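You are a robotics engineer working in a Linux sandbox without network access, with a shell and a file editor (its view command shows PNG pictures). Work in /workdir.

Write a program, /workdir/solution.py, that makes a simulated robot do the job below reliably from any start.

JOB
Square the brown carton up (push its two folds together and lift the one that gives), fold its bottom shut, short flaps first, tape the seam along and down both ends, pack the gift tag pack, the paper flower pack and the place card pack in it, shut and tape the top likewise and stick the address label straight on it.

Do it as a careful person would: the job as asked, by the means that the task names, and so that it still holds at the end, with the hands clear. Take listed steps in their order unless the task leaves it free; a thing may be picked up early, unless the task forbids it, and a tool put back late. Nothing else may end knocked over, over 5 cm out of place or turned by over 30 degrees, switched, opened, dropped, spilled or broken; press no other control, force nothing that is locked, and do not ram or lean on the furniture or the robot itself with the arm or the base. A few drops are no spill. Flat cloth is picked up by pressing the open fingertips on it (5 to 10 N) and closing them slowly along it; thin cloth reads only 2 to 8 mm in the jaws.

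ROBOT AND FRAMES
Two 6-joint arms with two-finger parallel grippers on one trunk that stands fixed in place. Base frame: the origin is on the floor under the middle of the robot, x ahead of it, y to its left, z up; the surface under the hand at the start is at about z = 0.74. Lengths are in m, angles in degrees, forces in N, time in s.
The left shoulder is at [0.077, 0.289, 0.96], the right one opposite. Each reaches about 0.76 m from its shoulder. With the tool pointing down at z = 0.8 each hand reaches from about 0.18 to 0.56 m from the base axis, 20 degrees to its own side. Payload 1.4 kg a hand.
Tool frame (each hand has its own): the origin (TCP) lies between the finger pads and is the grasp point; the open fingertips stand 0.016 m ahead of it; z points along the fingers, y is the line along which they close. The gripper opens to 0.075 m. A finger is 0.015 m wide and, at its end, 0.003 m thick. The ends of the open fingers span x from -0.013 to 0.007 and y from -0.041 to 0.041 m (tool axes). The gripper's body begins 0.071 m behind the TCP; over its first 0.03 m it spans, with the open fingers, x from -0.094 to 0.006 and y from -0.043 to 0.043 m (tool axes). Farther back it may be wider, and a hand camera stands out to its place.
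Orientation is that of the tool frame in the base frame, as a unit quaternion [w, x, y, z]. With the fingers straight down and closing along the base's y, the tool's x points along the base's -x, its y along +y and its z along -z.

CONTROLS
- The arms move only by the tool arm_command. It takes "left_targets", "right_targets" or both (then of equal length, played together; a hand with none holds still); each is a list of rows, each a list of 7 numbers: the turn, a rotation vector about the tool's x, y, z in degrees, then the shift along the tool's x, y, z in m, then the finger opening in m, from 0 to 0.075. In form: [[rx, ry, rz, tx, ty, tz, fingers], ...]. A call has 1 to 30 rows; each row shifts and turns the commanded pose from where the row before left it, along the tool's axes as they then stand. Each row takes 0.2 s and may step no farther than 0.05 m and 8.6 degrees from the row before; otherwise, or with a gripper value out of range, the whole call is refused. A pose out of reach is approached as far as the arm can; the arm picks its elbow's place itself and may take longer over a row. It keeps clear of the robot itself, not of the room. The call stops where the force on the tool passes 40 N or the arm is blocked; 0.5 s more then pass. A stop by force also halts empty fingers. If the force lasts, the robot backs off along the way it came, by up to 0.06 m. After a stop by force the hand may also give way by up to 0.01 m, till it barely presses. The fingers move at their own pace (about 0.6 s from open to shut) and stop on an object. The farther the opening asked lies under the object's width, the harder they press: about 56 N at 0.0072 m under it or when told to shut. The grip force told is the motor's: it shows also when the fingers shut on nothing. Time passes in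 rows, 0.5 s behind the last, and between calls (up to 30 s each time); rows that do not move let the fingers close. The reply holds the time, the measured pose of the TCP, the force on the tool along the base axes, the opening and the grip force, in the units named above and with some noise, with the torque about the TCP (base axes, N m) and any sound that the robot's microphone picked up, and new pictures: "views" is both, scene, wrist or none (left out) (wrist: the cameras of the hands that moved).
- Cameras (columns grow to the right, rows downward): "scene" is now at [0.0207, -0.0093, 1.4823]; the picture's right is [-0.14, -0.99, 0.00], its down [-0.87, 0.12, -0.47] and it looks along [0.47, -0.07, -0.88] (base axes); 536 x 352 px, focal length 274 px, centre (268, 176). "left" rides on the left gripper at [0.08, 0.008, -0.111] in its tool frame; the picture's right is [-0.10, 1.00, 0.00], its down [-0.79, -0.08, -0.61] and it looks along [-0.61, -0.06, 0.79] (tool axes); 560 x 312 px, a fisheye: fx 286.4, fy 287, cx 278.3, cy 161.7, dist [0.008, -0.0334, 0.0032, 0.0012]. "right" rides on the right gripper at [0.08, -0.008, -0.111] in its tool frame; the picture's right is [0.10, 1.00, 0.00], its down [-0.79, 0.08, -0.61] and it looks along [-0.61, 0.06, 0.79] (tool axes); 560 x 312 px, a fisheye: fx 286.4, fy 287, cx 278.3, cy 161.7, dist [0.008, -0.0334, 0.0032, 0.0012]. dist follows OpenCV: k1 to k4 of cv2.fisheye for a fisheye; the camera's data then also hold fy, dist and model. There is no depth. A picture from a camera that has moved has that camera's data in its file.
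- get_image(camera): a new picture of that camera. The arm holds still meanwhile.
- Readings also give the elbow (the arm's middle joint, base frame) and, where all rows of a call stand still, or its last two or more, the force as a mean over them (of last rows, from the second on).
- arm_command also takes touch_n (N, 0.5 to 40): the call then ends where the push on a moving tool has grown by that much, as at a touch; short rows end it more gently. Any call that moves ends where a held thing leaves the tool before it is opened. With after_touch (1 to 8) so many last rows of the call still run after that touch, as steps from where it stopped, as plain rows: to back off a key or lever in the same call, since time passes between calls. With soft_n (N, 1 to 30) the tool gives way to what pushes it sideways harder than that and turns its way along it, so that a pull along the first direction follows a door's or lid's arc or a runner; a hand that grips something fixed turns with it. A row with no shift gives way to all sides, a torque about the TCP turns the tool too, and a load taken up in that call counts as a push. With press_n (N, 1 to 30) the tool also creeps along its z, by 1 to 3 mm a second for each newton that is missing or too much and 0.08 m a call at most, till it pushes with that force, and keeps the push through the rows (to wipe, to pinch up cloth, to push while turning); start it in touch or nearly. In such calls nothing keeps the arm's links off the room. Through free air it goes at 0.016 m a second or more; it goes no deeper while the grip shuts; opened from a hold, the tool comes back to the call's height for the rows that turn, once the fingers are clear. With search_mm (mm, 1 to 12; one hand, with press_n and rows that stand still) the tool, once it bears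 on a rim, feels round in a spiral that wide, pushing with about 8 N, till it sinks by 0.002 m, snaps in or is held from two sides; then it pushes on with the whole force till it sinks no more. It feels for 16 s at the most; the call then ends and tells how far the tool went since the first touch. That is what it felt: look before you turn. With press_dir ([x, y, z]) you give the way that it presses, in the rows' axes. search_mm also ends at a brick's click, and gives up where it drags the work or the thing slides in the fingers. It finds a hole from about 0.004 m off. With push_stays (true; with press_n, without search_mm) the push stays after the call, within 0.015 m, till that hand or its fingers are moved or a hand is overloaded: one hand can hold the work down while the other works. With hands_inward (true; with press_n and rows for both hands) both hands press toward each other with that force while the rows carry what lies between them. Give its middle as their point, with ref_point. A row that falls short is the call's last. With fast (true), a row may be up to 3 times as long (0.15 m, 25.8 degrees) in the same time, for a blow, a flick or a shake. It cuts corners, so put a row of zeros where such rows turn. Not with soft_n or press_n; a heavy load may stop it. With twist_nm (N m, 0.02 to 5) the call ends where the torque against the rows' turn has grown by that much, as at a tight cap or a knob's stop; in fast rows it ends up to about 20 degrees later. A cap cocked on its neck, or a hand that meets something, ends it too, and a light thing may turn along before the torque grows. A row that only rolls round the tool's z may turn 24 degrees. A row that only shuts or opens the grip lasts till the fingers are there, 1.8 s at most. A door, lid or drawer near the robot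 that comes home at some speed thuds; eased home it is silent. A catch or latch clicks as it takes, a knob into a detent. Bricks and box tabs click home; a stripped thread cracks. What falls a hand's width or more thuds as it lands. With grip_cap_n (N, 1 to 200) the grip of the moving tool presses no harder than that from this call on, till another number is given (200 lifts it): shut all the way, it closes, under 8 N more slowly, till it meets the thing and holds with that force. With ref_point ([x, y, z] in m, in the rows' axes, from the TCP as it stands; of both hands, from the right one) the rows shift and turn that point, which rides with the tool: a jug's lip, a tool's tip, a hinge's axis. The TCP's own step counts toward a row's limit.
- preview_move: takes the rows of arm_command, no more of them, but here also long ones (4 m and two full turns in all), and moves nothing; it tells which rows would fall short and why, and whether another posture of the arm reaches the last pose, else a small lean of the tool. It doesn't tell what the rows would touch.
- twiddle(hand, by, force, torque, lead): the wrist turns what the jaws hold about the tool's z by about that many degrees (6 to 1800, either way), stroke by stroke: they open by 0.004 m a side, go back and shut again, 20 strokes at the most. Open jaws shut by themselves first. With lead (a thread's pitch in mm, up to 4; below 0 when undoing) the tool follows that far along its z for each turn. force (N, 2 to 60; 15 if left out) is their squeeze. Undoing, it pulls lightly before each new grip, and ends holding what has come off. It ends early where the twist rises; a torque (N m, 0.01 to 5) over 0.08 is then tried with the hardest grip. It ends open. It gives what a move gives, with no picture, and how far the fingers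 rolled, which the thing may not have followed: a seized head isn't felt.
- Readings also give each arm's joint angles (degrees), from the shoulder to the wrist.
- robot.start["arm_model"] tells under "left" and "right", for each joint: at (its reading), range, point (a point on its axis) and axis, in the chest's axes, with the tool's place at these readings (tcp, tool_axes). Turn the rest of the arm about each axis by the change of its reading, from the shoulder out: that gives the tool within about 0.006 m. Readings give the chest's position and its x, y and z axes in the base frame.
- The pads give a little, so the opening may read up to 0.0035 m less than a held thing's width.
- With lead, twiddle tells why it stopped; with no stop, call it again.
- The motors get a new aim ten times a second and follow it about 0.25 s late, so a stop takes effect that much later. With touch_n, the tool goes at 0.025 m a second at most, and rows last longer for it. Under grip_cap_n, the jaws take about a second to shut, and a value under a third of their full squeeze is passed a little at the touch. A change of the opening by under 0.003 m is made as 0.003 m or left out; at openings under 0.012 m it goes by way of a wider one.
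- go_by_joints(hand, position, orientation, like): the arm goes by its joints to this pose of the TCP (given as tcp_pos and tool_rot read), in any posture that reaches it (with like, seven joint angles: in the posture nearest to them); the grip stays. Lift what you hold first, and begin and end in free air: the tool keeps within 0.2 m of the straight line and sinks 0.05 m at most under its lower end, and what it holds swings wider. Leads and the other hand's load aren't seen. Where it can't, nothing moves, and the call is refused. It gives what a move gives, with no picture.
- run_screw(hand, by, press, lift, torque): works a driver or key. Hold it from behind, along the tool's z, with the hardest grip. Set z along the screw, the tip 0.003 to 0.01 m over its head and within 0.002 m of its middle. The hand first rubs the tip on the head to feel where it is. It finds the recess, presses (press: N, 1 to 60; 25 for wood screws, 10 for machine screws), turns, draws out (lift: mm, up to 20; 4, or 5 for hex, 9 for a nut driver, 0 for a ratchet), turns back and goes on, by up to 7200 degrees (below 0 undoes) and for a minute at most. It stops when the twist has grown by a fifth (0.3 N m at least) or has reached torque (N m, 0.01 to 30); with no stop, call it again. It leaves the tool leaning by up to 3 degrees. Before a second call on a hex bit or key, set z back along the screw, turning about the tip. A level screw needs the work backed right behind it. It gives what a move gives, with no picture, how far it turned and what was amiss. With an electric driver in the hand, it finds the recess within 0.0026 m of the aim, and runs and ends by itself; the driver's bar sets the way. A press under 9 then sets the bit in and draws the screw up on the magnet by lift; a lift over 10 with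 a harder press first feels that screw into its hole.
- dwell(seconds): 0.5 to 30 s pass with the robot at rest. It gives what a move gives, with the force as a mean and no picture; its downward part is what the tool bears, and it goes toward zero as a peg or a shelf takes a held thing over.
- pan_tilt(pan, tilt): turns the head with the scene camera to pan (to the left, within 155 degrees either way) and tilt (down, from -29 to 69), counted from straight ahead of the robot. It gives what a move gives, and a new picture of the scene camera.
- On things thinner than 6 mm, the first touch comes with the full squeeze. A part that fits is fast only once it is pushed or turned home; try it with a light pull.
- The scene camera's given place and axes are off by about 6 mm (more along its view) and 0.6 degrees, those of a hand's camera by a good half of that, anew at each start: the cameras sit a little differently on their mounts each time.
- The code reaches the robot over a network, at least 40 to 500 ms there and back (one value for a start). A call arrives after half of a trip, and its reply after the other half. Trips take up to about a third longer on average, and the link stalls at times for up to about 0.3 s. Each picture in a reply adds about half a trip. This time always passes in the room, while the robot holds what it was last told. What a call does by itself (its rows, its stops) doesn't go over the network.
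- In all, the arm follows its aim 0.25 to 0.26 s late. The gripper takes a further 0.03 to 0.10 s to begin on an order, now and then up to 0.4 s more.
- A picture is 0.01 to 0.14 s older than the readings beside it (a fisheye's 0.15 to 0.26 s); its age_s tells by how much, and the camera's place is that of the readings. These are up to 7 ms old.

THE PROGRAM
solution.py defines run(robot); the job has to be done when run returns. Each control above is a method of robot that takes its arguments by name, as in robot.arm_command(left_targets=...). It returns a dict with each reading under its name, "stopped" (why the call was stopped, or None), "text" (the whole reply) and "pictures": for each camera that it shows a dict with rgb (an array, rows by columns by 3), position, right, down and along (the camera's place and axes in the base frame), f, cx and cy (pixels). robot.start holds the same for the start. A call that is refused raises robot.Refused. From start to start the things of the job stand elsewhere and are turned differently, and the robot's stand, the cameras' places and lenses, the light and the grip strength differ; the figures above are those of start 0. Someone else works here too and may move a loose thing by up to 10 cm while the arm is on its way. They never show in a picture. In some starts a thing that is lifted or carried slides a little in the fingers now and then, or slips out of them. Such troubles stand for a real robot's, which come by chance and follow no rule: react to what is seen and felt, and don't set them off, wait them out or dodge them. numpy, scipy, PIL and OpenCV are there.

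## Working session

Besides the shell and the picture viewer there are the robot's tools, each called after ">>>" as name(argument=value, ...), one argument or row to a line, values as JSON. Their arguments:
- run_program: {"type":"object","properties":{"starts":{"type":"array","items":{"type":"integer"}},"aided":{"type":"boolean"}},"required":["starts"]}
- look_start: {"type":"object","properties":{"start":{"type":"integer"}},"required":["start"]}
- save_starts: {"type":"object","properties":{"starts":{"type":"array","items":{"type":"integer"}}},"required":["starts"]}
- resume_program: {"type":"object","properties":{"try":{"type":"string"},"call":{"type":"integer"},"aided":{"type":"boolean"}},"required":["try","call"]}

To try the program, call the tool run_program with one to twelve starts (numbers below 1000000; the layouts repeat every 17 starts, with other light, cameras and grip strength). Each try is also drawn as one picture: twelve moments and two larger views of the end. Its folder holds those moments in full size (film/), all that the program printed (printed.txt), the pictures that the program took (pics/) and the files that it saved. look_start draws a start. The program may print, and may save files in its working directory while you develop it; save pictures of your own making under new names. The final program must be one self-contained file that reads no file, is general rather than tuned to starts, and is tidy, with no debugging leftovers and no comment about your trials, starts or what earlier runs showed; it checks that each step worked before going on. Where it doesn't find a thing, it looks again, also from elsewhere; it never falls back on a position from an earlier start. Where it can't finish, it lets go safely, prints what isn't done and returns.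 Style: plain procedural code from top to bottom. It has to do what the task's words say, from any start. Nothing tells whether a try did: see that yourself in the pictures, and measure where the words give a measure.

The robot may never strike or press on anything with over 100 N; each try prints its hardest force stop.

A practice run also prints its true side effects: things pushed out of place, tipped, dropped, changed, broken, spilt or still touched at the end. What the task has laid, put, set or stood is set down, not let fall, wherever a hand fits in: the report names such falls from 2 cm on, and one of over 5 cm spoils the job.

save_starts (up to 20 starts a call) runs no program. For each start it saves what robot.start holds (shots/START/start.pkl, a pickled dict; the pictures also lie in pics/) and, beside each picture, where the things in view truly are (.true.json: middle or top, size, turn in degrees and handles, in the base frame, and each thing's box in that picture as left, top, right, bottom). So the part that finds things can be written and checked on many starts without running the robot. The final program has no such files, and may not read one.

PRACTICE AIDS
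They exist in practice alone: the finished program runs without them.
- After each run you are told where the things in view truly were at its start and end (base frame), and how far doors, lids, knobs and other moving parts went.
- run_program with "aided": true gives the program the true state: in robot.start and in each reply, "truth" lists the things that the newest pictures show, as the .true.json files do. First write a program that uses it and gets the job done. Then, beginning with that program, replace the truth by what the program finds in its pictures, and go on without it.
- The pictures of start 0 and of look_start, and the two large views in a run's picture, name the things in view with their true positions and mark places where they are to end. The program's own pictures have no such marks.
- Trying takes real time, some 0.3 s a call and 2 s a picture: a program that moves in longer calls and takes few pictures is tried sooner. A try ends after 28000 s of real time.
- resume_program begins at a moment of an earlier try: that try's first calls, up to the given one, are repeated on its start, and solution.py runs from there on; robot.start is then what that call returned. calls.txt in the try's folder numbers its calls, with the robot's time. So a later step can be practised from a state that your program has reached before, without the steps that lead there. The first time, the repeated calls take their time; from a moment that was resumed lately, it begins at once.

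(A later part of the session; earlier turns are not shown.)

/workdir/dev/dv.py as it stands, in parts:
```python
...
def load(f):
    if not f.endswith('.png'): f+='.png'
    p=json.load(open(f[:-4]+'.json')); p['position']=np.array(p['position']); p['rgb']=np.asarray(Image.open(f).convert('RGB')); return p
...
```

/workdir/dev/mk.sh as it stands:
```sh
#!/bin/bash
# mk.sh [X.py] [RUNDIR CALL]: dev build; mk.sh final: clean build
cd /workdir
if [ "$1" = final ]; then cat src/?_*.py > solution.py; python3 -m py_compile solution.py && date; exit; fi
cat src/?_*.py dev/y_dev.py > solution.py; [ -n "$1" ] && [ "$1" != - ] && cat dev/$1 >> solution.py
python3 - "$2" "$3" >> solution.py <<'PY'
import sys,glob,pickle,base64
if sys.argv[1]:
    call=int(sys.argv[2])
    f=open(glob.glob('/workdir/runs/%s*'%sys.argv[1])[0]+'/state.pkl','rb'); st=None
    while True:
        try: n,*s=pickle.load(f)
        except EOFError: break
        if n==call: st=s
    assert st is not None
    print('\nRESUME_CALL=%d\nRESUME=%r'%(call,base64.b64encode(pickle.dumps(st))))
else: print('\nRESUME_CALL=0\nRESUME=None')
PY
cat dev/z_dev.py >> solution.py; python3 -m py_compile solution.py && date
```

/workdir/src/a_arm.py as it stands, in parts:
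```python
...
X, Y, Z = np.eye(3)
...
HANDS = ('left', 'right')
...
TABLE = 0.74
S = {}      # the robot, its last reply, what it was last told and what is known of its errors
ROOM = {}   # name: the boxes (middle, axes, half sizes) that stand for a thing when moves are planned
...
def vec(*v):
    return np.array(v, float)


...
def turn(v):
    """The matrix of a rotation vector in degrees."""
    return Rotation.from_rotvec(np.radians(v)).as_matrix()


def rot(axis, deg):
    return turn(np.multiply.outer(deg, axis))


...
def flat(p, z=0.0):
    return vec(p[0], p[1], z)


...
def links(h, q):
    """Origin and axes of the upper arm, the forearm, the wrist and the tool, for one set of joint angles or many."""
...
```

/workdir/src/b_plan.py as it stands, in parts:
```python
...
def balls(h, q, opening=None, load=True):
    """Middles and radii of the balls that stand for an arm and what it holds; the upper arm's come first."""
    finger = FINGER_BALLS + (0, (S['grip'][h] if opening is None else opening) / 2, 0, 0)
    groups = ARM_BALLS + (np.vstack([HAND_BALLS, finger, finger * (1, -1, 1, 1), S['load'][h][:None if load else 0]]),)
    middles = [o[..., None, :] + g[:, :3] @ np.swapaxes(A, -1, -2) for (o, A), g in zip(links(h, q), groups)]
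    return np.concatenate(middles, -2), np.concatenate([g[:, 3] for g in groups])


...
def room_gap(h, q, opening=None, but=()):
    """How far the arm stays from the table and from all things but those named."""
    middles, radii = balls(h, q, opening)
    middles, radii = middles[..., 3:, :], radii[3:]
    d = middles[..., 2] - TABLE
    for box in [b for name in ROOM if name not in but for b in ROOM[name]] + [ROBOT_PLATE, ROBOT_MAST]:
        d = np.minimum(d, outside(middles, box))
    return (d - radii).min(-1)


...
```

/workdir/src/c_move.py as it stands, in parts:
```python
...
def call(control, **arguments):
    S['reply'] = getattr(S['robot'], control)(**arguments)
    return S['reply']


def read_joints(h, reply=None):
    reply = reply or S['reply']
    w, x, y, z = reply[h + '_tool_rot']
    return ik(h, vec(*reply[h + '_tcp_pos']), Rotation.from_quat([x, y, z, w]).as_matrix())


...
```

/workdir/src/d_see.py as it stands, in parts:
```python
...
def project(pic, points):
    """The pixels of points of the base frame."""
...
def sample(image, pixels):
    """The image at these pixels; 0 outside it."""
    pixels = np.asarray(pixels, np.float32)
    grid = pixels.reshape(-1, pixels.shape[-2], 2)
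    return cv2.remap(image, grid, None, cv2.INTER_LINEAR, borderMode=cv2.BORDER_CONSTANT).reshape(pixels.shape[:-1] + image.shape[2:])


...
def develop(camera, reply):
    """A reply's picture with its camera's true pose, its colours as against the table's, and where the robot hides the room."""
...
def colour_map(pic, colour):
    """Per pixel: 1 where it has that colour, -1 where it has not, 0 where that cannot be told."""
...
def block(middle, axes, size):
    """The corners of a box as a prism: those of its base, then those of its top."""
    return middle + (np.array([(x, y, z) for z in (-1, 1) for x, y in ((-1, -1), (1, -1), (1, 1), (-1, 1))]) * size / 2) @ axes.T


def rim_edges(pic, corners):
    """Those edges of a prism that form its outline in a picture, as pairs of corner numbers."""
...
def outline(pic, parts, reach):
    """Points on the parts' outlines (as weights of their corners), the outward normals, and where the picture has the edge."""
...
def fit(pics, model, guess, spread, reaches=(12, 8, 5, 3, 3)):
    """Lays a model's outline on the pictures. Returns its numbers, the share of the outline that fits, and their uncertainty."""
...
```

>>> run_program(
  starts=[0,3,9,13],
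  aided=true,
)

```text
start 0: the program crashed; ended at 21 s after 17 calls; force stops 0; side effects: none; picture: runs/061_start0/film.png
truly, at the start (base frame, m): brown carton middle [0.417, -0.15, 0.742], turned -90.0 degrees; gift tag pack middle [0.37, 0.026, 0.752], turned 28.0 degrees; brown carton inside top [0.377, -0.15, 0.818], turned -90.0 degrees; paper flower pack middle [0.328, 0.137, 0.757], turned -158.0 degrees; place card pack middle [0.443, 0.137, 0.755], turned -147.0 degrees; address label middle [0.544, 0.1, 0.815], turned -90.0 degrees; brown carton front bottom flap middle [0.333, -0.15, 0.742], turned to 0.0 degrees (shut 90.0, open 0.0); brown carton left bottom flap middle [0.337, -0.115, 0.748], turned to 0.0 degrees (shut 90.0, open 0.0); brown carton back bottom flap middle [0.333, -0.3, 0.751], turned to 0.0 degrees (shut 90.0, open 0.0); brown carton left wall middle [0.417, -0.115, 0.748], turned to 2.0 degrees (shut 90.0, open 0.0); brown carton back wall middle [0.417, -0.3, 0.751], turned to 178.0 degrees (shut 90.0, open 0.0); brown carton front top flap middle [0.501, -0.15, 0.742], turned to 0.0 degrees (shut 90.0, open 0.0); brown carton left top flap middle [0.497, -0.115, 0.748], turned to 0.0 degrees (shut 90.0, open 0.0); brown carton back top flap middle [0.501, -0.3, 0.751], turned to 0.0 degrees (shut 90.0, open 0.0); label feeder middle [0.577, 0.1, 0.777], turned -90.0 degrees; blue tape gun middle [0.457, -0.515, 0.769], turned 0.0 degrees
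truly, at the end (base frame, m): brown carton middle [0.417, -0.15, 0.742], turned -90.0 degrees; gift tag pack middle [0.37, 0.026, 0.752], turned 28.0 degrees; brown carton inside top [0.377, -0.15, 0.818], turned -90.0 degrees; paper flower pack middle [0.328, 0.137, 0.757], turned -158.0 degrees; place card pack middle [0.443, 0.137, 0.755], turned -147.0 degrees; address label middle [0.544, 0.1, 0.815], turned -90.0 degrees; brown carton back bottom flap middle [0.333, -0.3, 0.751], turned to 0.0 degrees (shut 90.0, open 0.0); brown carton front bottom flap middle [0.333, -0.15, 0.742], turned to 0.0 degrees (shut 90.0, open 0.0); brown carton right bottom flap middle [0.337, -0.335, 0.744], turned to -0.0 degrees (shut 90.0, open 0.0); brown carton left bottom flap middle [0.337, -0.115, 0.748], turned to 0.0 degrees (shut 90.0, open 0.0); brown carton back wall middle [0.417, -0.3, 0.751], turned to 178.0 degrees (shut 90.0, open 0.0); brown carton left wall middle [0.417, -0.115, 0.748], turned to 2.0 degrees (shut 90.0, open 0.0); brown carton back top flap middle [0.501, -0.3, 0.751], turned to 0.0 degrees (shut 90.0, open 0.0); brown carton front top flap middle [0.501, -0.15, 0.742], turned to 0.0 degrees (shut 90.0, open 0.0); brown carton left top flap middle [0.497, -0.115, 0.748], turned to 0.0 degrees (shut 90.0, open 0.0); blue tape gun middle [0.457, -0.515, 0.769], turned 0.0 degrees
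truly, parts that move: brown carton front bottom flap turns from 90 (shut) to 0 (open) degrees: 0 at the start, 0 to 0 on the way, 0 at the end; brown carton left bottom flap turns from 90 (shut) to 0 (open) degrees: 0 at the start, 0 to 0 on the way, 0 at the end; brown carton back bottom flap turns from 90 (shut) to 0 (open) degrees: 0 at the start, 0 to 0 on the way, 0 at the end; brown carton left wall turns from 90 (shut) to 0 (open) degrees: 2 at the start, 2 to 2 on the way, 2 at the end; brown carton back wall turns from 90 (shut) to 0 (open) degrees: 178 at the start, 178 to 178 on the way, 178 at the end; brown carton front top flap turns from 90 (shut) to 0 (open) degrees: 0 at the start, 0 to 0 on the way, 0 at the end; brown carton left top flap turns from 90 (shut) to 0 (open) degrees: 0 at the start, 0 to 0 on the way, 0 at the end; brown carton back top flap turns from 90 (shut) to 0 (open) degrees: 0 at the start, 0 to 0 on the way, 0 at the end
right 36
  #15 ['run:564', 'run:635'] right hand out of reach, approached as far as the arm can: row 2 (row 2: the arm would meet the robot's body; short by 0.023 m and 7.0 degrees)
  #16 ['run:564', 'run:635'] right hand out of reach, approached as far as the arm can: row 1 (row 1: the arm would meet the robot's body; short by 0.024 m and 7.0 degrees)
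  #17 ['run:564', 'run:635'] right hand out of reach, approached as far as the arm can: row 1 (row 1: the arm would meet the robot's body; short by 0.024 m and 7.0 degrees)
Traceback (most recent call last):
  File "solution.py", line 635, in run
    _run(p)
    ~~~~^^^
  File "solution.py", line 564, in run
    travel(**{h: (*fk(h, q), [])})
    ~~~~~~^^^^^^^^^^^^^^^^^^^^^^^^
  File "solution.py", line 340, in travel
    raise Trouble('the hand is blocked on its way: ' + stopped)
<run_path>.Trouble: the hand is blocked on its way: out of reach

start 3: the program ran to its end; ended at 113 s after 84 calls; force stops 0; side effects: none; picture: runs/061_start3/film.png
truly, at the start (base frame, m): brown carton middle [0.323, -0.203, 0.742], turned -59.0 degrees; gift tag pack middle [0.259, 0.058, 0.752], turned -83.0 degrees; brown carton inside top [0.289, -0.223, 0.818], turned -59.0 degrees; paper flower pack middle [0.283, 0.206, 0.757], turned 104.0 degrees; place card pack middle [0.387, 0.127, 0.755], turned -81.0 degrees; address label middle [0.498, 0.131, 0.815], turned -94.0 degrees; brown carton left wall middle [0.305, -0.173, 0.748], turned to 2.0 degrees (shut 90.0, open 0.0); brown carton left bottom flap middle [0.236, -0.213, 0.748], turned to 0.0 degrees (shut 90.0, open 0.0); brown carton front bottom flap middle [0.251, -0.246, 0.742], turned to 0.0 degrees (shut 90.0, open 0.0); brown carton left top flap middle [0.374, -0.132, 0.748], turned to 0.0 degrees (shut 90.0, open 0.0); brown carton back wall middle [0.399, -0.332, 0.751], turned to 178.0 degrees (shut 90.0, open 0.0); brown carton front top flap middle [0.395, -0.16, 0.742], turned to 0.0 degrees (shut 90.0, open 0.0); brown carton back bottom flap middle [0.327, -0.375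, 0.751], turned to 0.0 degrees (shut 90.0, open 0.0); brown carton back top flap middle [0.471, -0.289, 0.751], turned to 0.0 degrees (shut 90.0, open 0.0); label feeder middle [0.531, 0.129, 0.777], turned -94.0 degrees; blue tape gun middle [0.49, -0.538, 0.769], turned 11.0 degrees
truly, at the end (base frame, m): brown carton middle [0.323, -0.203, 0.742], turned -59.0 degrees; gift tag pack middle [0.259, 0.058, 0.752], turned -83.0 degrees; brown carton inside top [0.289, -0.223, 0.818], turned -59.0 degrees; paper flower pack middle [0.283, 0.206, 0.757], turned 104.0 degrees; place card pack middle [0.387, 0.127, 0.755], turned -81.0 degrees; address label middle [0.498, 0.131, 0.815], turned -94.0 degrees; brown carton back bottom flap middle [0.327, -0.375, 0.751], turned to 0.0 degrees (shut 90.0, open 0.0); brown carton front bottom flap middle [0.251, -0.246, 0.742], turned to 0.0 degrees (shut 90.0, open 0.0); brown carton back wall middle [0.399, -0.332, 0.751], turned to 178.0 degrees (shut 90.0, open 0.0); blue tape gun middle [0.49, -0.538, 0.769], turned 11.0 degrees; brown carton left bottom flap middle [0.236, -0.213, 0.748], turned to 0.0 degrees (shut 90.0, open 0.0)
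truly, parts that move: brown carton left wall turns from 90 (shut) to 0 (open) degrees: 2 at the start, 2 to 2 on the way, 2 at the end; brown carton left bottom flap turns from 90 (shut) to 0 (open) degrees: 0 at the start, 0 to 0 on the way, 0 at the end; brown carton front bottom flap turns from 90 (shut) to 0 (open) degrees: 0 at the start, 0 to 0 on the way, 0 at the end; brown carton left top flap turns from 90 (shut) to 0 (open) degrees: 0 at the start, 0 to 0 on the way, 0 at the end; brown carton back wall turns from 90 (shut) to 0 (open) degrees: 178 at the start, 178 to 178 on the way, 178 at the end; brown carton front top flap turns from 90 (shut) to 0 (open) degrees: 0 at the start, 0 to 0 on the way, 0 at the end; brown carton back bottom flap turns from 90 (shut) to 0 (open) degrees: 0 at the start, 0 to 0 on the way, 0 at the end; brown carton back top flap turns from 90 (shut) to 0 (open) degrees: 0 at the start, 0 to 0 on the way, 0 at the end
right 15
left 17

start 9: the program ran to its end; ended at 93 s after 84 calls; force stops 0; side effects: none; picture: runs/061_start9/film.png
truly, at the start (base frame, m): brown carton middle [0.499, -0.193, 0.742], turned -118.0 degrees; gift tag pack middle [0.366, -0.004, 0.752], turned -171.0 degrees; brown carton inside top [0.464, -0.175, 0.818], turned -118.0 degrees; paper flower pack middle [0.404, 0.136, 0.757], turned -117.0 degrees; place card pack middle [0.512, 0.03, 0.755], turned -94.0 degrees; address label middle [0.621, 0.046, 0.815], turned -59.0 degrees; brown carton back bottom flap middle [0.355, -0.287, 0.751], turned to 0.0 degrees (shut 90.0, open 0.0); brown carton front bottom flap middle [0.425, -0.154, 0.742], turned to 0.0 degrees (shut 90.0, open 0.0); brown carton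 right bottom flap middle [0.342, -0.32, 0.744], turned to -0.0 degrees (shut 90.0, open 0.0); brown carton left bottom flap middle [0.445, -0.125, 0.748], turned to 0.0 degrees (shut 90.0, open 0.0); brown carton back wall middle [0.429, -0.326, 0.751], turned to 178.0 degrees (shut 90.0, open 0.0); brown carton left wall middle [0.515, -0.162, 0.748], turned to 2.0 degrees (shut 90.0, open 0.0); brown carton back top flap middle [0.503, -0.365, 0.751], turned to 0.0 degrees (shut 90.0, open 0.0); brown carton front top flap middle [0.573, -0.232, 0.742], turned to 0.0 degrees (shut 90.0, open 0.0); brown carton left top flap middle [0.586, -0.199, 0.748], turned to 0.0 degrees (shut 90.0, open 0.0)
truly, at the end (base frame, m): brown carton middle [0.499, -0.193, 0.742], turned -118.0 degrees; gift tag pack middle [0.366, -0.004, 0.752], turned -171.0 degrees; brown carton inside top [0.464, -0.175, 0.818], turned -118.0 degrees; paper flower pack middle [0.404, 0.136, 0.757], turned -117.0 degrees; place card pack middle [0.512, 0.03, 0.755], turned -94.0 degrees; address label middle [0.621, 0.046, 0.815], turned -59.0 degrees; brown carton right bottom flap middle [0.342, -0.32, 0.744], turned to -0.0 degrees (shut 90.0, open 0.0); brown carton right wall middle [0.413, -0.357, 0.744], turned to 2.0 degrees (shut 90.0, open 0.0); brown carton back bottom flap middle [0.355, -0.287, 0.751], turned to 0.0 degrees (shut 90.0, open 0.0); brown carton back wall middle [0.429, -0.326, 0.751], turned to 178.0 degrees (shut 90.0, open 0.0)
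truly, parts that move: brown carton back bottom flap turns from 90 (shut) to 0 (open) degrees: 0 at the start, 0 to 0 on the way, 0 at the end; brown carton front bottom flap turns from 90 (shut) to 0 (open) degrees: 0 at the start, 0 to 0 on the way, 0 at the end; brown carton right bottom flap turns from 90 (shut) to 0 (open) degrees: -0 at the start, -0 to -0 on the way, -0 at the end; brown carton left bottom flap turns from 90 (shut) to 0 (open) degrees: 0 at the start, 0 to 0 on the way, 0 at the end; brown carton back wall turns from 90 (shut) to 0 (open) degrees: 178 at the start, 178 to 178 on the way, 178 at the end; brown carton left wall turns from 90 (shut) to 0 (open) degrees: 2 at the start, 2 to 2 on the way, 2 at the end; brown carton back top flap turns from 90 (shut) to 0 (open) degrees: 0 at the start, 0 to 0 on the way, 0 at the end; brown carton front top flap turns from 90 (shut) to 0 (open) degrees: 0 at the start, 0 to 0 on the way, 0 at the end
right 43
left 11

start 13: the program ran to its end; ended at 108 s after 84 calls; force stops 0; side effects: none; picture: runs/061_start13/film.png
truly, at the start (base frame, m): brown carton middle [0.512, -0.057, 0.742], turned -77.0 degrees; gift tag pack middle [0.389, 0.114, 0.752], turned -101.0 degrees; brown carton inside top [0.473, -0.066, 0.818], turned -77.0 degrees; paper flower pack middle [0.394, 0.259, 0.757], turned 97.0 degrees; place card pack middle [0.504, 0.213, 0.755], turned 158.0 degrees; address label middle [0.648, 0.209, 0.815], turned -107.0 degrees; brown carton left bottom flap middle [0.426, -0.041, 0.748], turned to 0.0 degrees (shut 90.0, open 0.0); brown carton front bottom flap middle [0.43, -0.076, 0.742], turned to 0.0 degrees (shut 90.0, open 0.0); brown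 carton back bottom flap middle [0.464, -0.222, 0.751], turned to 0.0 degrees (shut 90.0, open 0.0); brown carton left wall middle [0.504, -0.023, 0.748], turned to 2.0 degrees (shut 90.0, open 0.0); brown carton back wall middle [0.546, -0.203, 0.751], turned to 178.0 degrees (shut 90.0, open 0.0); brown carton left top flap middle [0.582, -0.005, 0.748], turned to 0.0 degrees (shut 90.0, open 0.0); label feeder middle [0.679, 0.2, 0.777], turned -107.0 degrees; brown carton front top flap middle [0.594, -0.039, 0.742], turned to 0.0 degrees (shut 90.0, open 0.0); brown carton back top flap middle [0.627, -0.185, 0.751], turned to 0.0 degrees (shut 90.0, open 0.0); blue tape gun middle [0.511, -0.389, 0.769], turned 7.0 degrees
truly, at the end (base frame, m): gift tag pack middle [0.389, 0.114, 0.752], turned -101.0 degrees; brown carton inside top [0.473, -0.066, 0.818], turned -77.0 degrees; paper flower pack middle [0.394, 0.259, 0.757], turned 97.0 degrees; place card pack middle [0.504, 0.213, 0.755], turned 158.0 degrees; address label middle [0.648, 0.209, 0.815], turned -107.0 degrees
truly, parts that move: brown carton left bottom flap turns from 90 (shut) to 0 (open) degrees: 0 at the start, 0 to 0 on the way, 0 at the end; brown carton front bottom flap turns from 90 (shut) to 0 (open) degrees: 0 at the start, 0 to 0 on the way, 0 at the end; brown carton back bottom flap turns from 90 (shut) to 0 (open) degrees: 0 at the start, 0 to 0 on the way, 0 at the end; brown carton left wall turns from 90 (shut) to 0 (open) degrees: 2 at the start, 2 to 2 on the way, 2 at the end; brown carton back wall turns from 90 (shut) to 0 (open) degrees: 178 at the start, 178 to 178 on the way, 178 at the end; brown carton left top flap turns from 90 (shut) to 0 (open) degrees: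 0 at the start, 0 to 0 on the way, 0 at the end; brown carton front top flap turns from 90 (shut) to 0 (open) degrees: 0 at the start, 0 to 0 on the way, 0 at the end; brown carton back top flap turns from 90 (shut) to 0 (open) degrees: 0 at the start, 0 to 0 on the way, 0 at the end
right 36
left 29
```

```bash
cd /workdir
cat > dev/off.py <<'E'
import json, glob, pickle, os, time
for _f in sorted(glob.glob('/workdir/src/?_*.py')): exec(compile(open(_f).read(),_f,'exec'))
from PIL import Image
np.set_printoptions(precision=4, suppress=True, linewidth=200)
def reset():
    S.clear(); ROOM.clear()
    S.update(zero={h: np.zeros(6) for h in HANDS}, load={h: np.zeros((0, 4)) for h in HANDS}, table={}, mount={c: np.zeros(6) for c in ('scene',)+HANDS}, grip=dict.fromkeys(HANDS,0.075), sounds=[])
reset()
def rd(n): return glob.glob('/workdir/runs/%s*'%n)[0]
def readlog(n):
    f=open(rd(n)+'/log.pkl','rb'); L=[]
    while True:
        try: L.append(pickle.load(f))
        except EOFError: break
    files={}
    for g in sorted(glob.glob(rd(n)+'/pics/*.png')):
        b=os.path.basename(g)
        if not b.startswith('000_'): files.setdefault(b[:-4].split('_')[1],[]).append(g)
    for c in files:
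        E=[e for e in L if c in e['pics']]
        for e,g in zip(E[::-1],files[c][::-1]): e['pics'][c]['file']=g
    return L
def picof(e,c=None):
    c=c or list(e['pics'])[0]
    p=dict(e['pics'][c]); p['rgb']=np.asarray(Image.open(p['file']).convert('RGB'))
    return develop(c,dict(e['reply'],pictures={c:p}))
def truth(e): return {t['name']:t for t in e['reply'].get('truth',[])}
def stateat(n,call):
    f=open(rd(n)+'/state.pkl','rb')
    while True:
        k,st,room,tr=pickle.load(f)
        if k==call: S.update(st); ROOM.clear(); ROOM.update(room); return tr
def save(im,n='a'): Image.fromarray(np.ascontiguousarray(im)).save('/workdir/pics/%s.png'%n)
def overlay(pic,parts,sc=1,edges=None,col=(0,255,0)):
    im=cv2.resize(pic['rgb'],None,fx=sc,fy=sc,interpolation=cv2.INTER_CUBIC).copy()
    t=np.linspace(0,1,9)[:,None]
    for _,c in parts:
        for a,b in rim_edges(pic,c):
            px=(np.clip(project(pic,c[a]*t+c[b]*(1-t)),-2000,2000)+0.5)*sc-0.5
            cv2.polylines(im,[np.round(px*8).astype(np.int32)],False,col,1,cv2.LINE_AA,3)
    if edges is not None:
        for p in edges[2]: cv2.circle(im,tuple(np.round((p+0.5)*sc-0.5).astype(int).tolist()),1,(255,0,255),-1)
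    return im
def tile(ims,cols):
    h=max(i.shape[0] for i in ims); w=max(i.shape[1] for i in ims)
    M=np.zeros((h*((len(ims)+cols-1)//cols),w*cols,3),np.uint8)
    for k,i in enumerate(ims): M[k//cols*h:k//cols*h+i.shape[0],k%cols*w:k%cols*w+i.shape[1]]=i if i.ndim==3 else i[...,None]
    return M
E
cat > /tmp/c.py <<'E'
exec(open('/workdir/dev/off.py').read())
L=readlog('061_start0'); e=L[-1]; print(read_joints('right',e['reply']), e['reply']['right_tcp_pos'], [x[0] for x in links('right',read_joints('right',e['reply']))])
m,r=balls('right',read_joints('right',e['reply'])); print(m[m[:,0].argsort()[:6]])
def flat_parts(c,yaw):
    W=rot(Z,yaw)
    return [('brown',block(flat(c,0.742)+W@X*-0.075,W,vec(0.22,0.245,0.004))),('brown',block(flat(c,0.7465)+W@X*-0.11,W,vec(0.15,0.237,0.003))),('brown',block(flat(c,0.7505)+W@X*0.075,W,vec(0.22,0.245,0.005)))]
ims=[];out=[]
for run in ('061_start0','061_start3','061_start9','061_start13'):
    reset(); L=readlog(run); T={}
    for e in L: T.update(truth(e))
    a,b=vec(*T['brown carton']['centre']),vec(*T['brown carton back wall']['centre'])
    c=(a+b)/2; yaw=(T['brown carton']['yaw']+np.degrees(np.arctan2(*(b-a)[1::-1])))/2
    P=flat_parts(c,yaw)
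    for e in L:
        if not e['pics']: continue
        pic=picof(e)
        def model(x):
            D=pic['axes']@turn(x[:3])@pic['axes'].T
            return [(k,(v-pic['at']-x[3:]/1000)@D+pic['at']) for k,v in P]
        sc=pic['camera']=='scene'
        x,share,sd=fit([pic],model,np.zeros(6),[0.5]*3+[4]*3 if sc else [4]*3+[15]*3,(8,5,3,3) if sc else (30,20,12,8,5,3,3,3))
        out.append((run,pic['camera'],pic['joints'],x,share,sd,pic['axes'],pic['at']))
        if run=='061_start3':
            ims.append(overlay(pic,model(x),1,outline(pic,model(x),3)))
            print(pic['camera'][0],pic['joints'].get(pic['camera'],np.zeros(1)).round(),x.round(1),round(share,2),sd.round(1))
pickle.dump(out,open('/tmp/cal.pkl','wb'))
save(tile([ims[k] for k in (0,1,3,5,8,12,16,19,24)],3))
E
time python3 /tmp/c.py
```

```text
[ -1.0183 -28.06   135.5863  58.9254  64.9494   0.5874] [0.2186, -0.2319, 0.9477] [array([ 0.08  , -0.3004,  0.96  ]), array([-0.0442, -0.2981,  1.193 ]), array([ 0.2248, -0.3029,  1.1045]), array([ 0.2186, -0.2319,  0.9477])]
[[-0.0442 -0.2981  1.193 ]
 [-0.0381 -0.2983  1.212 ]
 [-0.0261 -0.2985  1.2502]
 [-0.0193 -0.2986  1.1464]
 [ 0.0055 -0.299   1.0998]
 [ 0.0128 -0.2992  1.2379]]Traceback (most recent call last):
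  File "/tmp/c.py", line 16, in <module>
    pic=picof(e)
  File "<string>", line 26, in picof
  File "/workdir/src/d_see.py", line 52, in develop
    pic = dict(reply['pictures'][camera], camera=camera, joints={h: read_joints(h, reply) for h in HANDS}, maps={})
                                                                    ~~~~~~~~~~~^^^^^^^^^^
  File "/workdir/src/c_move.py", line 12, in read_joints
    w, x, y, z = reply[h + '_tool_rot']
                 ~~~~~^^^^^^^^^^^^^^^^^
KeyError: 'left_tool_rot'

real	0m0.565s
user	0m0.710s
sys	0m0.044s
```

View /workdir/pics/a.png

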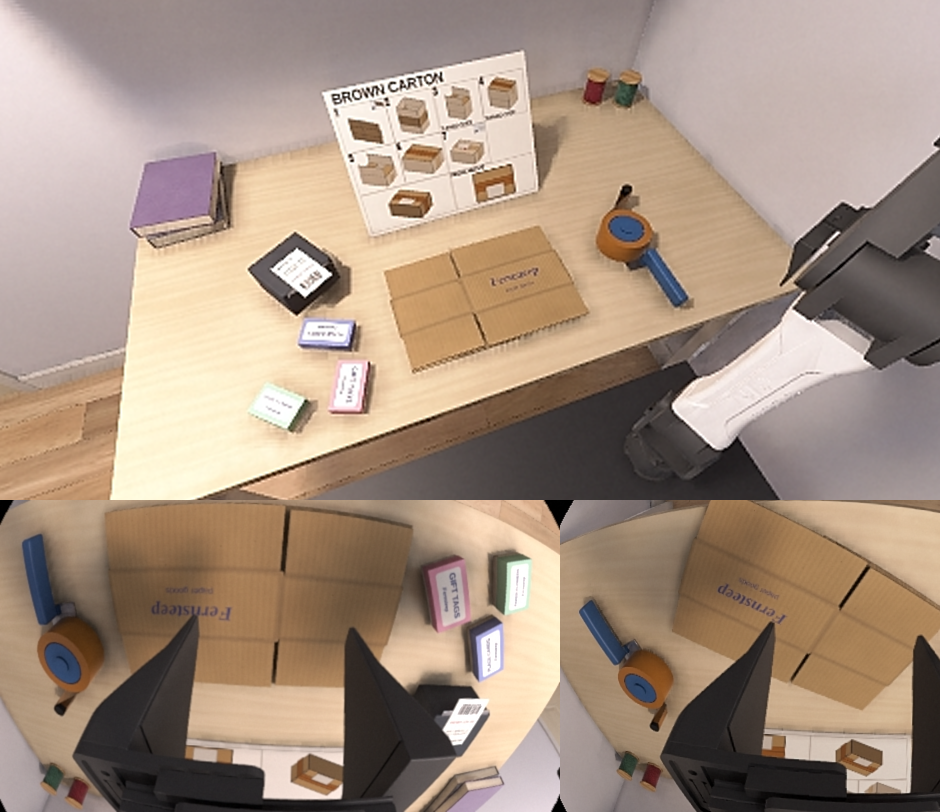

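```bash
cd /workdir; python3 - <<'E'
s=open('src/c_move.py').read()
s=s.replace("""    S['reply'] = getattr(S['robot'], control)(**arguments)
    return S['reply']""","""    S['reply'] = {**S['reply'], **getattr(S['robot'], control)(**arguments)}
    return S['reply']""")
open('src/c_move.py','w').write(s)
s=open('src/b_plan.py').read()
s=s.replace("""    middles, radii = middles[..., 3:, :], radii[3:]
    d = middles[..., 2] - TABLE
""","""    own = np.linalg.norm(middles[..., 17:, None, :] - middles[..., None, :4, :], axis=-1).min(-1) - radii[17:] - 0.05
    middles, radii = middles[..., 3:, :], radii[3:]
    d = middles[..., 2] - TABLE
""").replace("    return (d - radii).min(-1)","    return np.minimum((d - radii).min(-1), own.min(-1))").replace('from the table and from all things','from itself, the table and all things')
open('src/b_plan.py','w').write(s)
s=open('dev/off.py').read()
s=s.replace("    files={}\n","    for a,b in zip(L,L[1:]): b['reply']={**{k:v for k,v in a['reply'].items() if k!='truth'},**b['reply']}\n    files={}\n")
open('dev/off.py','w').write(s)
E
sed -i "s/^m,r=balls.*/print(room_gap('right',read_joints('right',e['reply'])))/" /tmp/c.py; rm pics/a.png; time python3 /tmp/c.py
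```

```text
[ -1.0183 -28.06   135.5863  58.9254  64.9494   0.5874] [0.2186, -0.2319, 0.9477] [array([ 0.08  , -0.3004,  0.96  ]), array([-0.0442, -0.2981,  1.193 ]), array([ 0.2248, -0.3029,  1.1045]), array([ 0.2186, -0.2319,  0.9477])]
-0.01566714966934224
s [0.] [-0.2  0.5 -0.1 -1.7 -1.3  0.3] 0.89 [0.3 0.2 0.4 3.4 3.5 3.6]
r [ -9. -18. 114.  74.  95. -25.] [ 0.6  1.5 -0.9 -2.7 -5.4  5.5] 0.6 [0.4 0.6 0.2 3.3 5.2 2.7]
r [-18.  -6. 125.  58.  77. -51.] [ 0.1  0.8 -1.4 -5.5  2.3  1.4] 0.48 [0.4 0.7 0.3 3.3 4.8 2.4]
r [  0. -19. 140.  52.  76. -37.] [ 0.9  1.1 -1.2 -0.9 -4.3  3.3] 0.53 [0.3 0.4 0.2 1.6 3.  1.4]
r [ 16. -29. 120.  79.  74.   1.] [ 1.3  0.4 -1.6 -3.6 -2.2  5.7] 0.59 [0.5 0.6 0.3 3.4 4.9 3.8]
r [ 40. -25. 139.  53. 105.  41.] [ 0.2  0.6 -2.2 -4.2 -7.7 -0.9] 0.46 [0.6 0.8 0.2 2.2 5.2 4.4]
r [ 54.   2. 115.  60.  98.  47.] [ 0.4 -0.1 -2.5 -1.3 -6.3 -1.2] 0.52 [0.6 0.6 0.2 3.3 3.9 4.1]
r [ 54.   2. 115.  61.  98.  48.] [ 0.5 -0.  -2.5 -1.7 -5.3  0.4] 0.49 [0.6 0.6 0.2 3.2 3.8 4. ]
r [ 54.   2. 115.  60.  98.  47.] [ 0.9 -0.3 -2.6 -0.3 -1.9  0.4] 0.58 [0.6 0.4 0.2 3.3 3.2 3.8]
r [ 42. -12. 114.  79. 105.  82.] [-0.2  0.9 -1.9 -8.  -6.2  1.6] 0.66 [0.6 0.5 0.6 4.5 3.4 4.4]
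r [ 63.  25.  97.  73. 112.  76.] [ 0.  -0.2 -2.5 -2.5  0.3 -0.8] 0.68 [0.8 0.5 0.4 4.8 3.4 4.3]
r [ 74.  -4. 122.  48. 136. 108.] [-0.9  1.3 -3.2 -4.5 -1.3 -8.8] 0.69 [0.6 0.5 0.4 3.8 3.1 4. ]
r [-36.  -9. 109.  70.  74. -72.] [-0.9  1.3 -0.6 -4.9 -2.3 -4.5] 0.62 [0.5 0.6 0.3 3.9 5.  4.6]
r [-24. -21. 131.  65.  74. -81.] [-0.2  0.9 -1.1 -3.2  1.4 -1.6] 0.58 [0.5 0.5 0.2 3.4 4.1 3.3]
s [0.] [-0.2  0.5 -0.1 -1.7 -1.3  0.4] 0.86 [0.3 0.3 0.4 3.5 3.5 3.6]
l [40. 35. 67. 63. 86. -1.] [-2.1  1.6 -4.7 -9.  -1.2 -1.7] 0.55 [0.3 0.7 1.  6.  1.7 6.1]
l [ 42.  17. 103.  37.  87.  13.] [-2.1  1.1 -4.8 -6.7 -0.1 -2.8] 0.71 [0.5 0.6 0.8 5.6 1.6 3.5]
l [ 71.  19.  92.  52. 111.  28.] [ -1.    1.5  -5.6 -11.8  -7.1  -1.1] 0.58 [0.5 0.9 1.2 6.9 6.3 3.7]
l [62. 22. 82. 46. 85. 81.] [ -0.4   1.3  -4.2  -8.4 -12.    8.1] 0.6 [0.6 0.5 0.3 4.3 3.6 4.6]
l [ 71.  15. 102.   6.  97. 100.] [ 0.4  1.1 -4.  -7.3 -3.   8. ] 0.47 [0.4 1.  0.7 4.4 6.1 8.8]
l [52. 45. 42. 69. 65. 94.] [-0.   0.9 -3.7 -2.4 -6.3  8. ] 0.52 [0.9 0.9 0.4 8.7 5.3 3.5]
l [52. 44. 43. 68. 65. 94.] [ 0.   1.  -3.6 -2.8 -7.1  7.8] 0.53 [0.9 0.9 0.4 8.6 5.1 3.5]
l [52. 45. 42. 68. 65. 94.] [-0.1  1.  -3.7 -1.6 -7.1  7.8] 0.49 [0.9 0.9 0.4 8.7 5.2 3.5]
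l [ 43.  12. 111.  37.  60. -44.] [ -2.2   2.8  -2.  -17.8   4.8   1.2] 0.69 [0.4 0.3 0.3 2.9 1.4 3.7]
l [ 43.  12. 117.   8.  70. -83.] [-1.2  3.3 -2.  -9.6  9.   1.6] 0.54 [0.4 0.5 0.2 2.6 1.3 4.7]
l [ 55.   1. 130.  -4.  97. -45.] [ -2.1   2.9  -2.9 -13.3   1.2  -1. ] 0.68 [0.4 0.4 0.5 3.9 1.5 4.2]
l [  46.   25.   89.   65.   78. -109.] [-0.3  4.1 -1.9 -9.9 12.3  4.8] 0.62 [0.4 0.5 0.2 2.4 2.  4.8]
l [ 52.  37.  51.  61.  79. -96.] [-1.2  2.4 -2.4 -1.4 -2.8  1.8] 0.43 [0.6 1.1 0.6 5.5 7.9 6.2]
s [0.] [-0.2  0.5 -0.1 -1.8 -1.5  0.6] 0.86 [0.3 0.2 0.4 3.4 3.5 3.5]
real	0m5.390s
user	0m5.470s
sys	0m0.100s
```

View /workdir/pics/a.png

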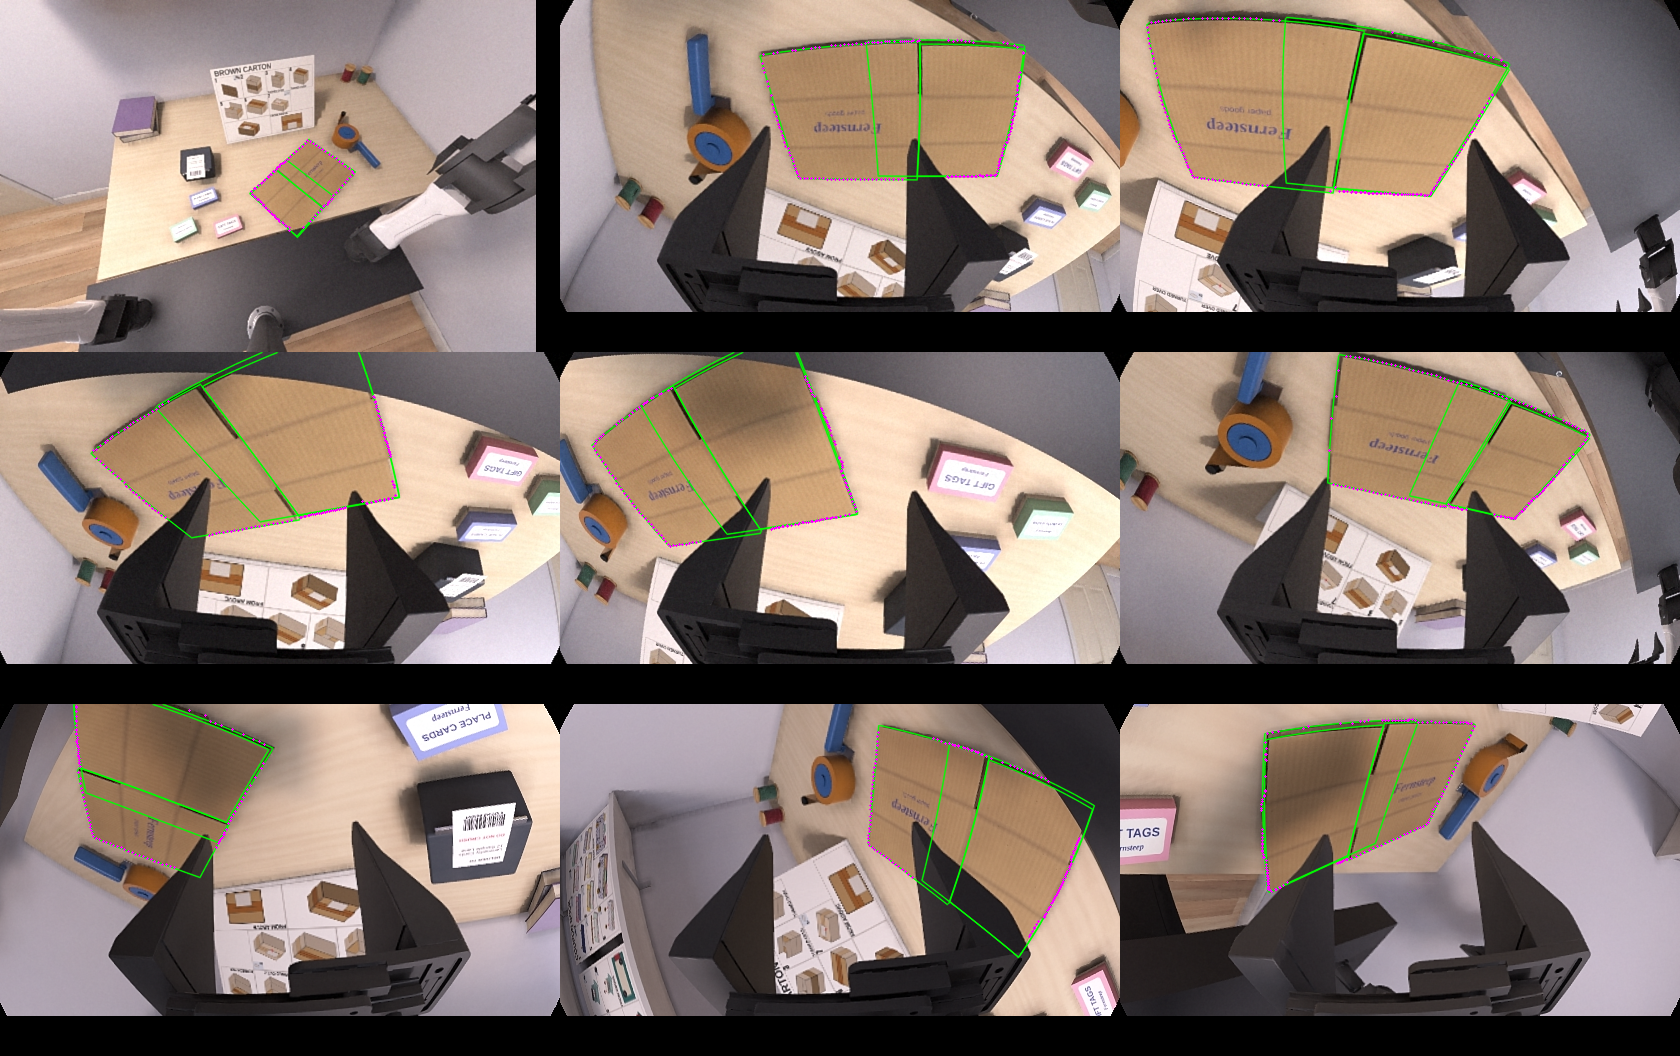

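```bash
cd /workdir; cat > /tmp/t.py <<'E'
exec(open('/workdir/dev/off.py').read())
out=pickle.load(open('/tmp/cal.pkl','rb'))
L=readlog('061_start3'); E=[e for e in L if e['pics']]; O=[o for o in out if o[0]=='061_start3']
T={}
for e in L: T.update(truth(e))
a,b=vec(*T['brown carton']['centre']),vec(*T['brown carton back wall']['centre'])
c=(a+b)/2; yaw=(T['brown carton']['yaw']+np.degrees(np.arctan2(*(b-a)[1::-1])))/2
ims=[]
picof(E[0])
for k in (3,12):
    pic=picof(E[k]); x=O[k][3]; pic['at']=pic['at']+x[3:]/1000; pic['axes']=pic['axes']@turn(x[:3])
    u,v=np.meshgrid(np.arange(-0.2,0.2,0.0005),np.arange(0.14,-0.14,-0.0005))
    P=flat(c,0.748)+np.dstack([u,v,0*u])@rot(Z,yaw).T
    im=sample(pic['rgb'],project(pic,P)); ims.append(im)
pic=picof(E[3]); ims.append(cv2.resize(pic['rgb'][:100,:400],None,fx=2,fy=2,interpolation=cv2.INTER_CUBIC)); m=((colour_map(pic,'brown')+1)*127).astype(np.uint8); ims.append(np.dstack([cv2.resize(m[:100,:400],None,fx=2,fy=2)]*3))
save(np.vstack([np.hstack(ims[:2]),np.hstack(ims[2:])]))
E
python3 /tmp/t.py
```

```text
(no output)
```

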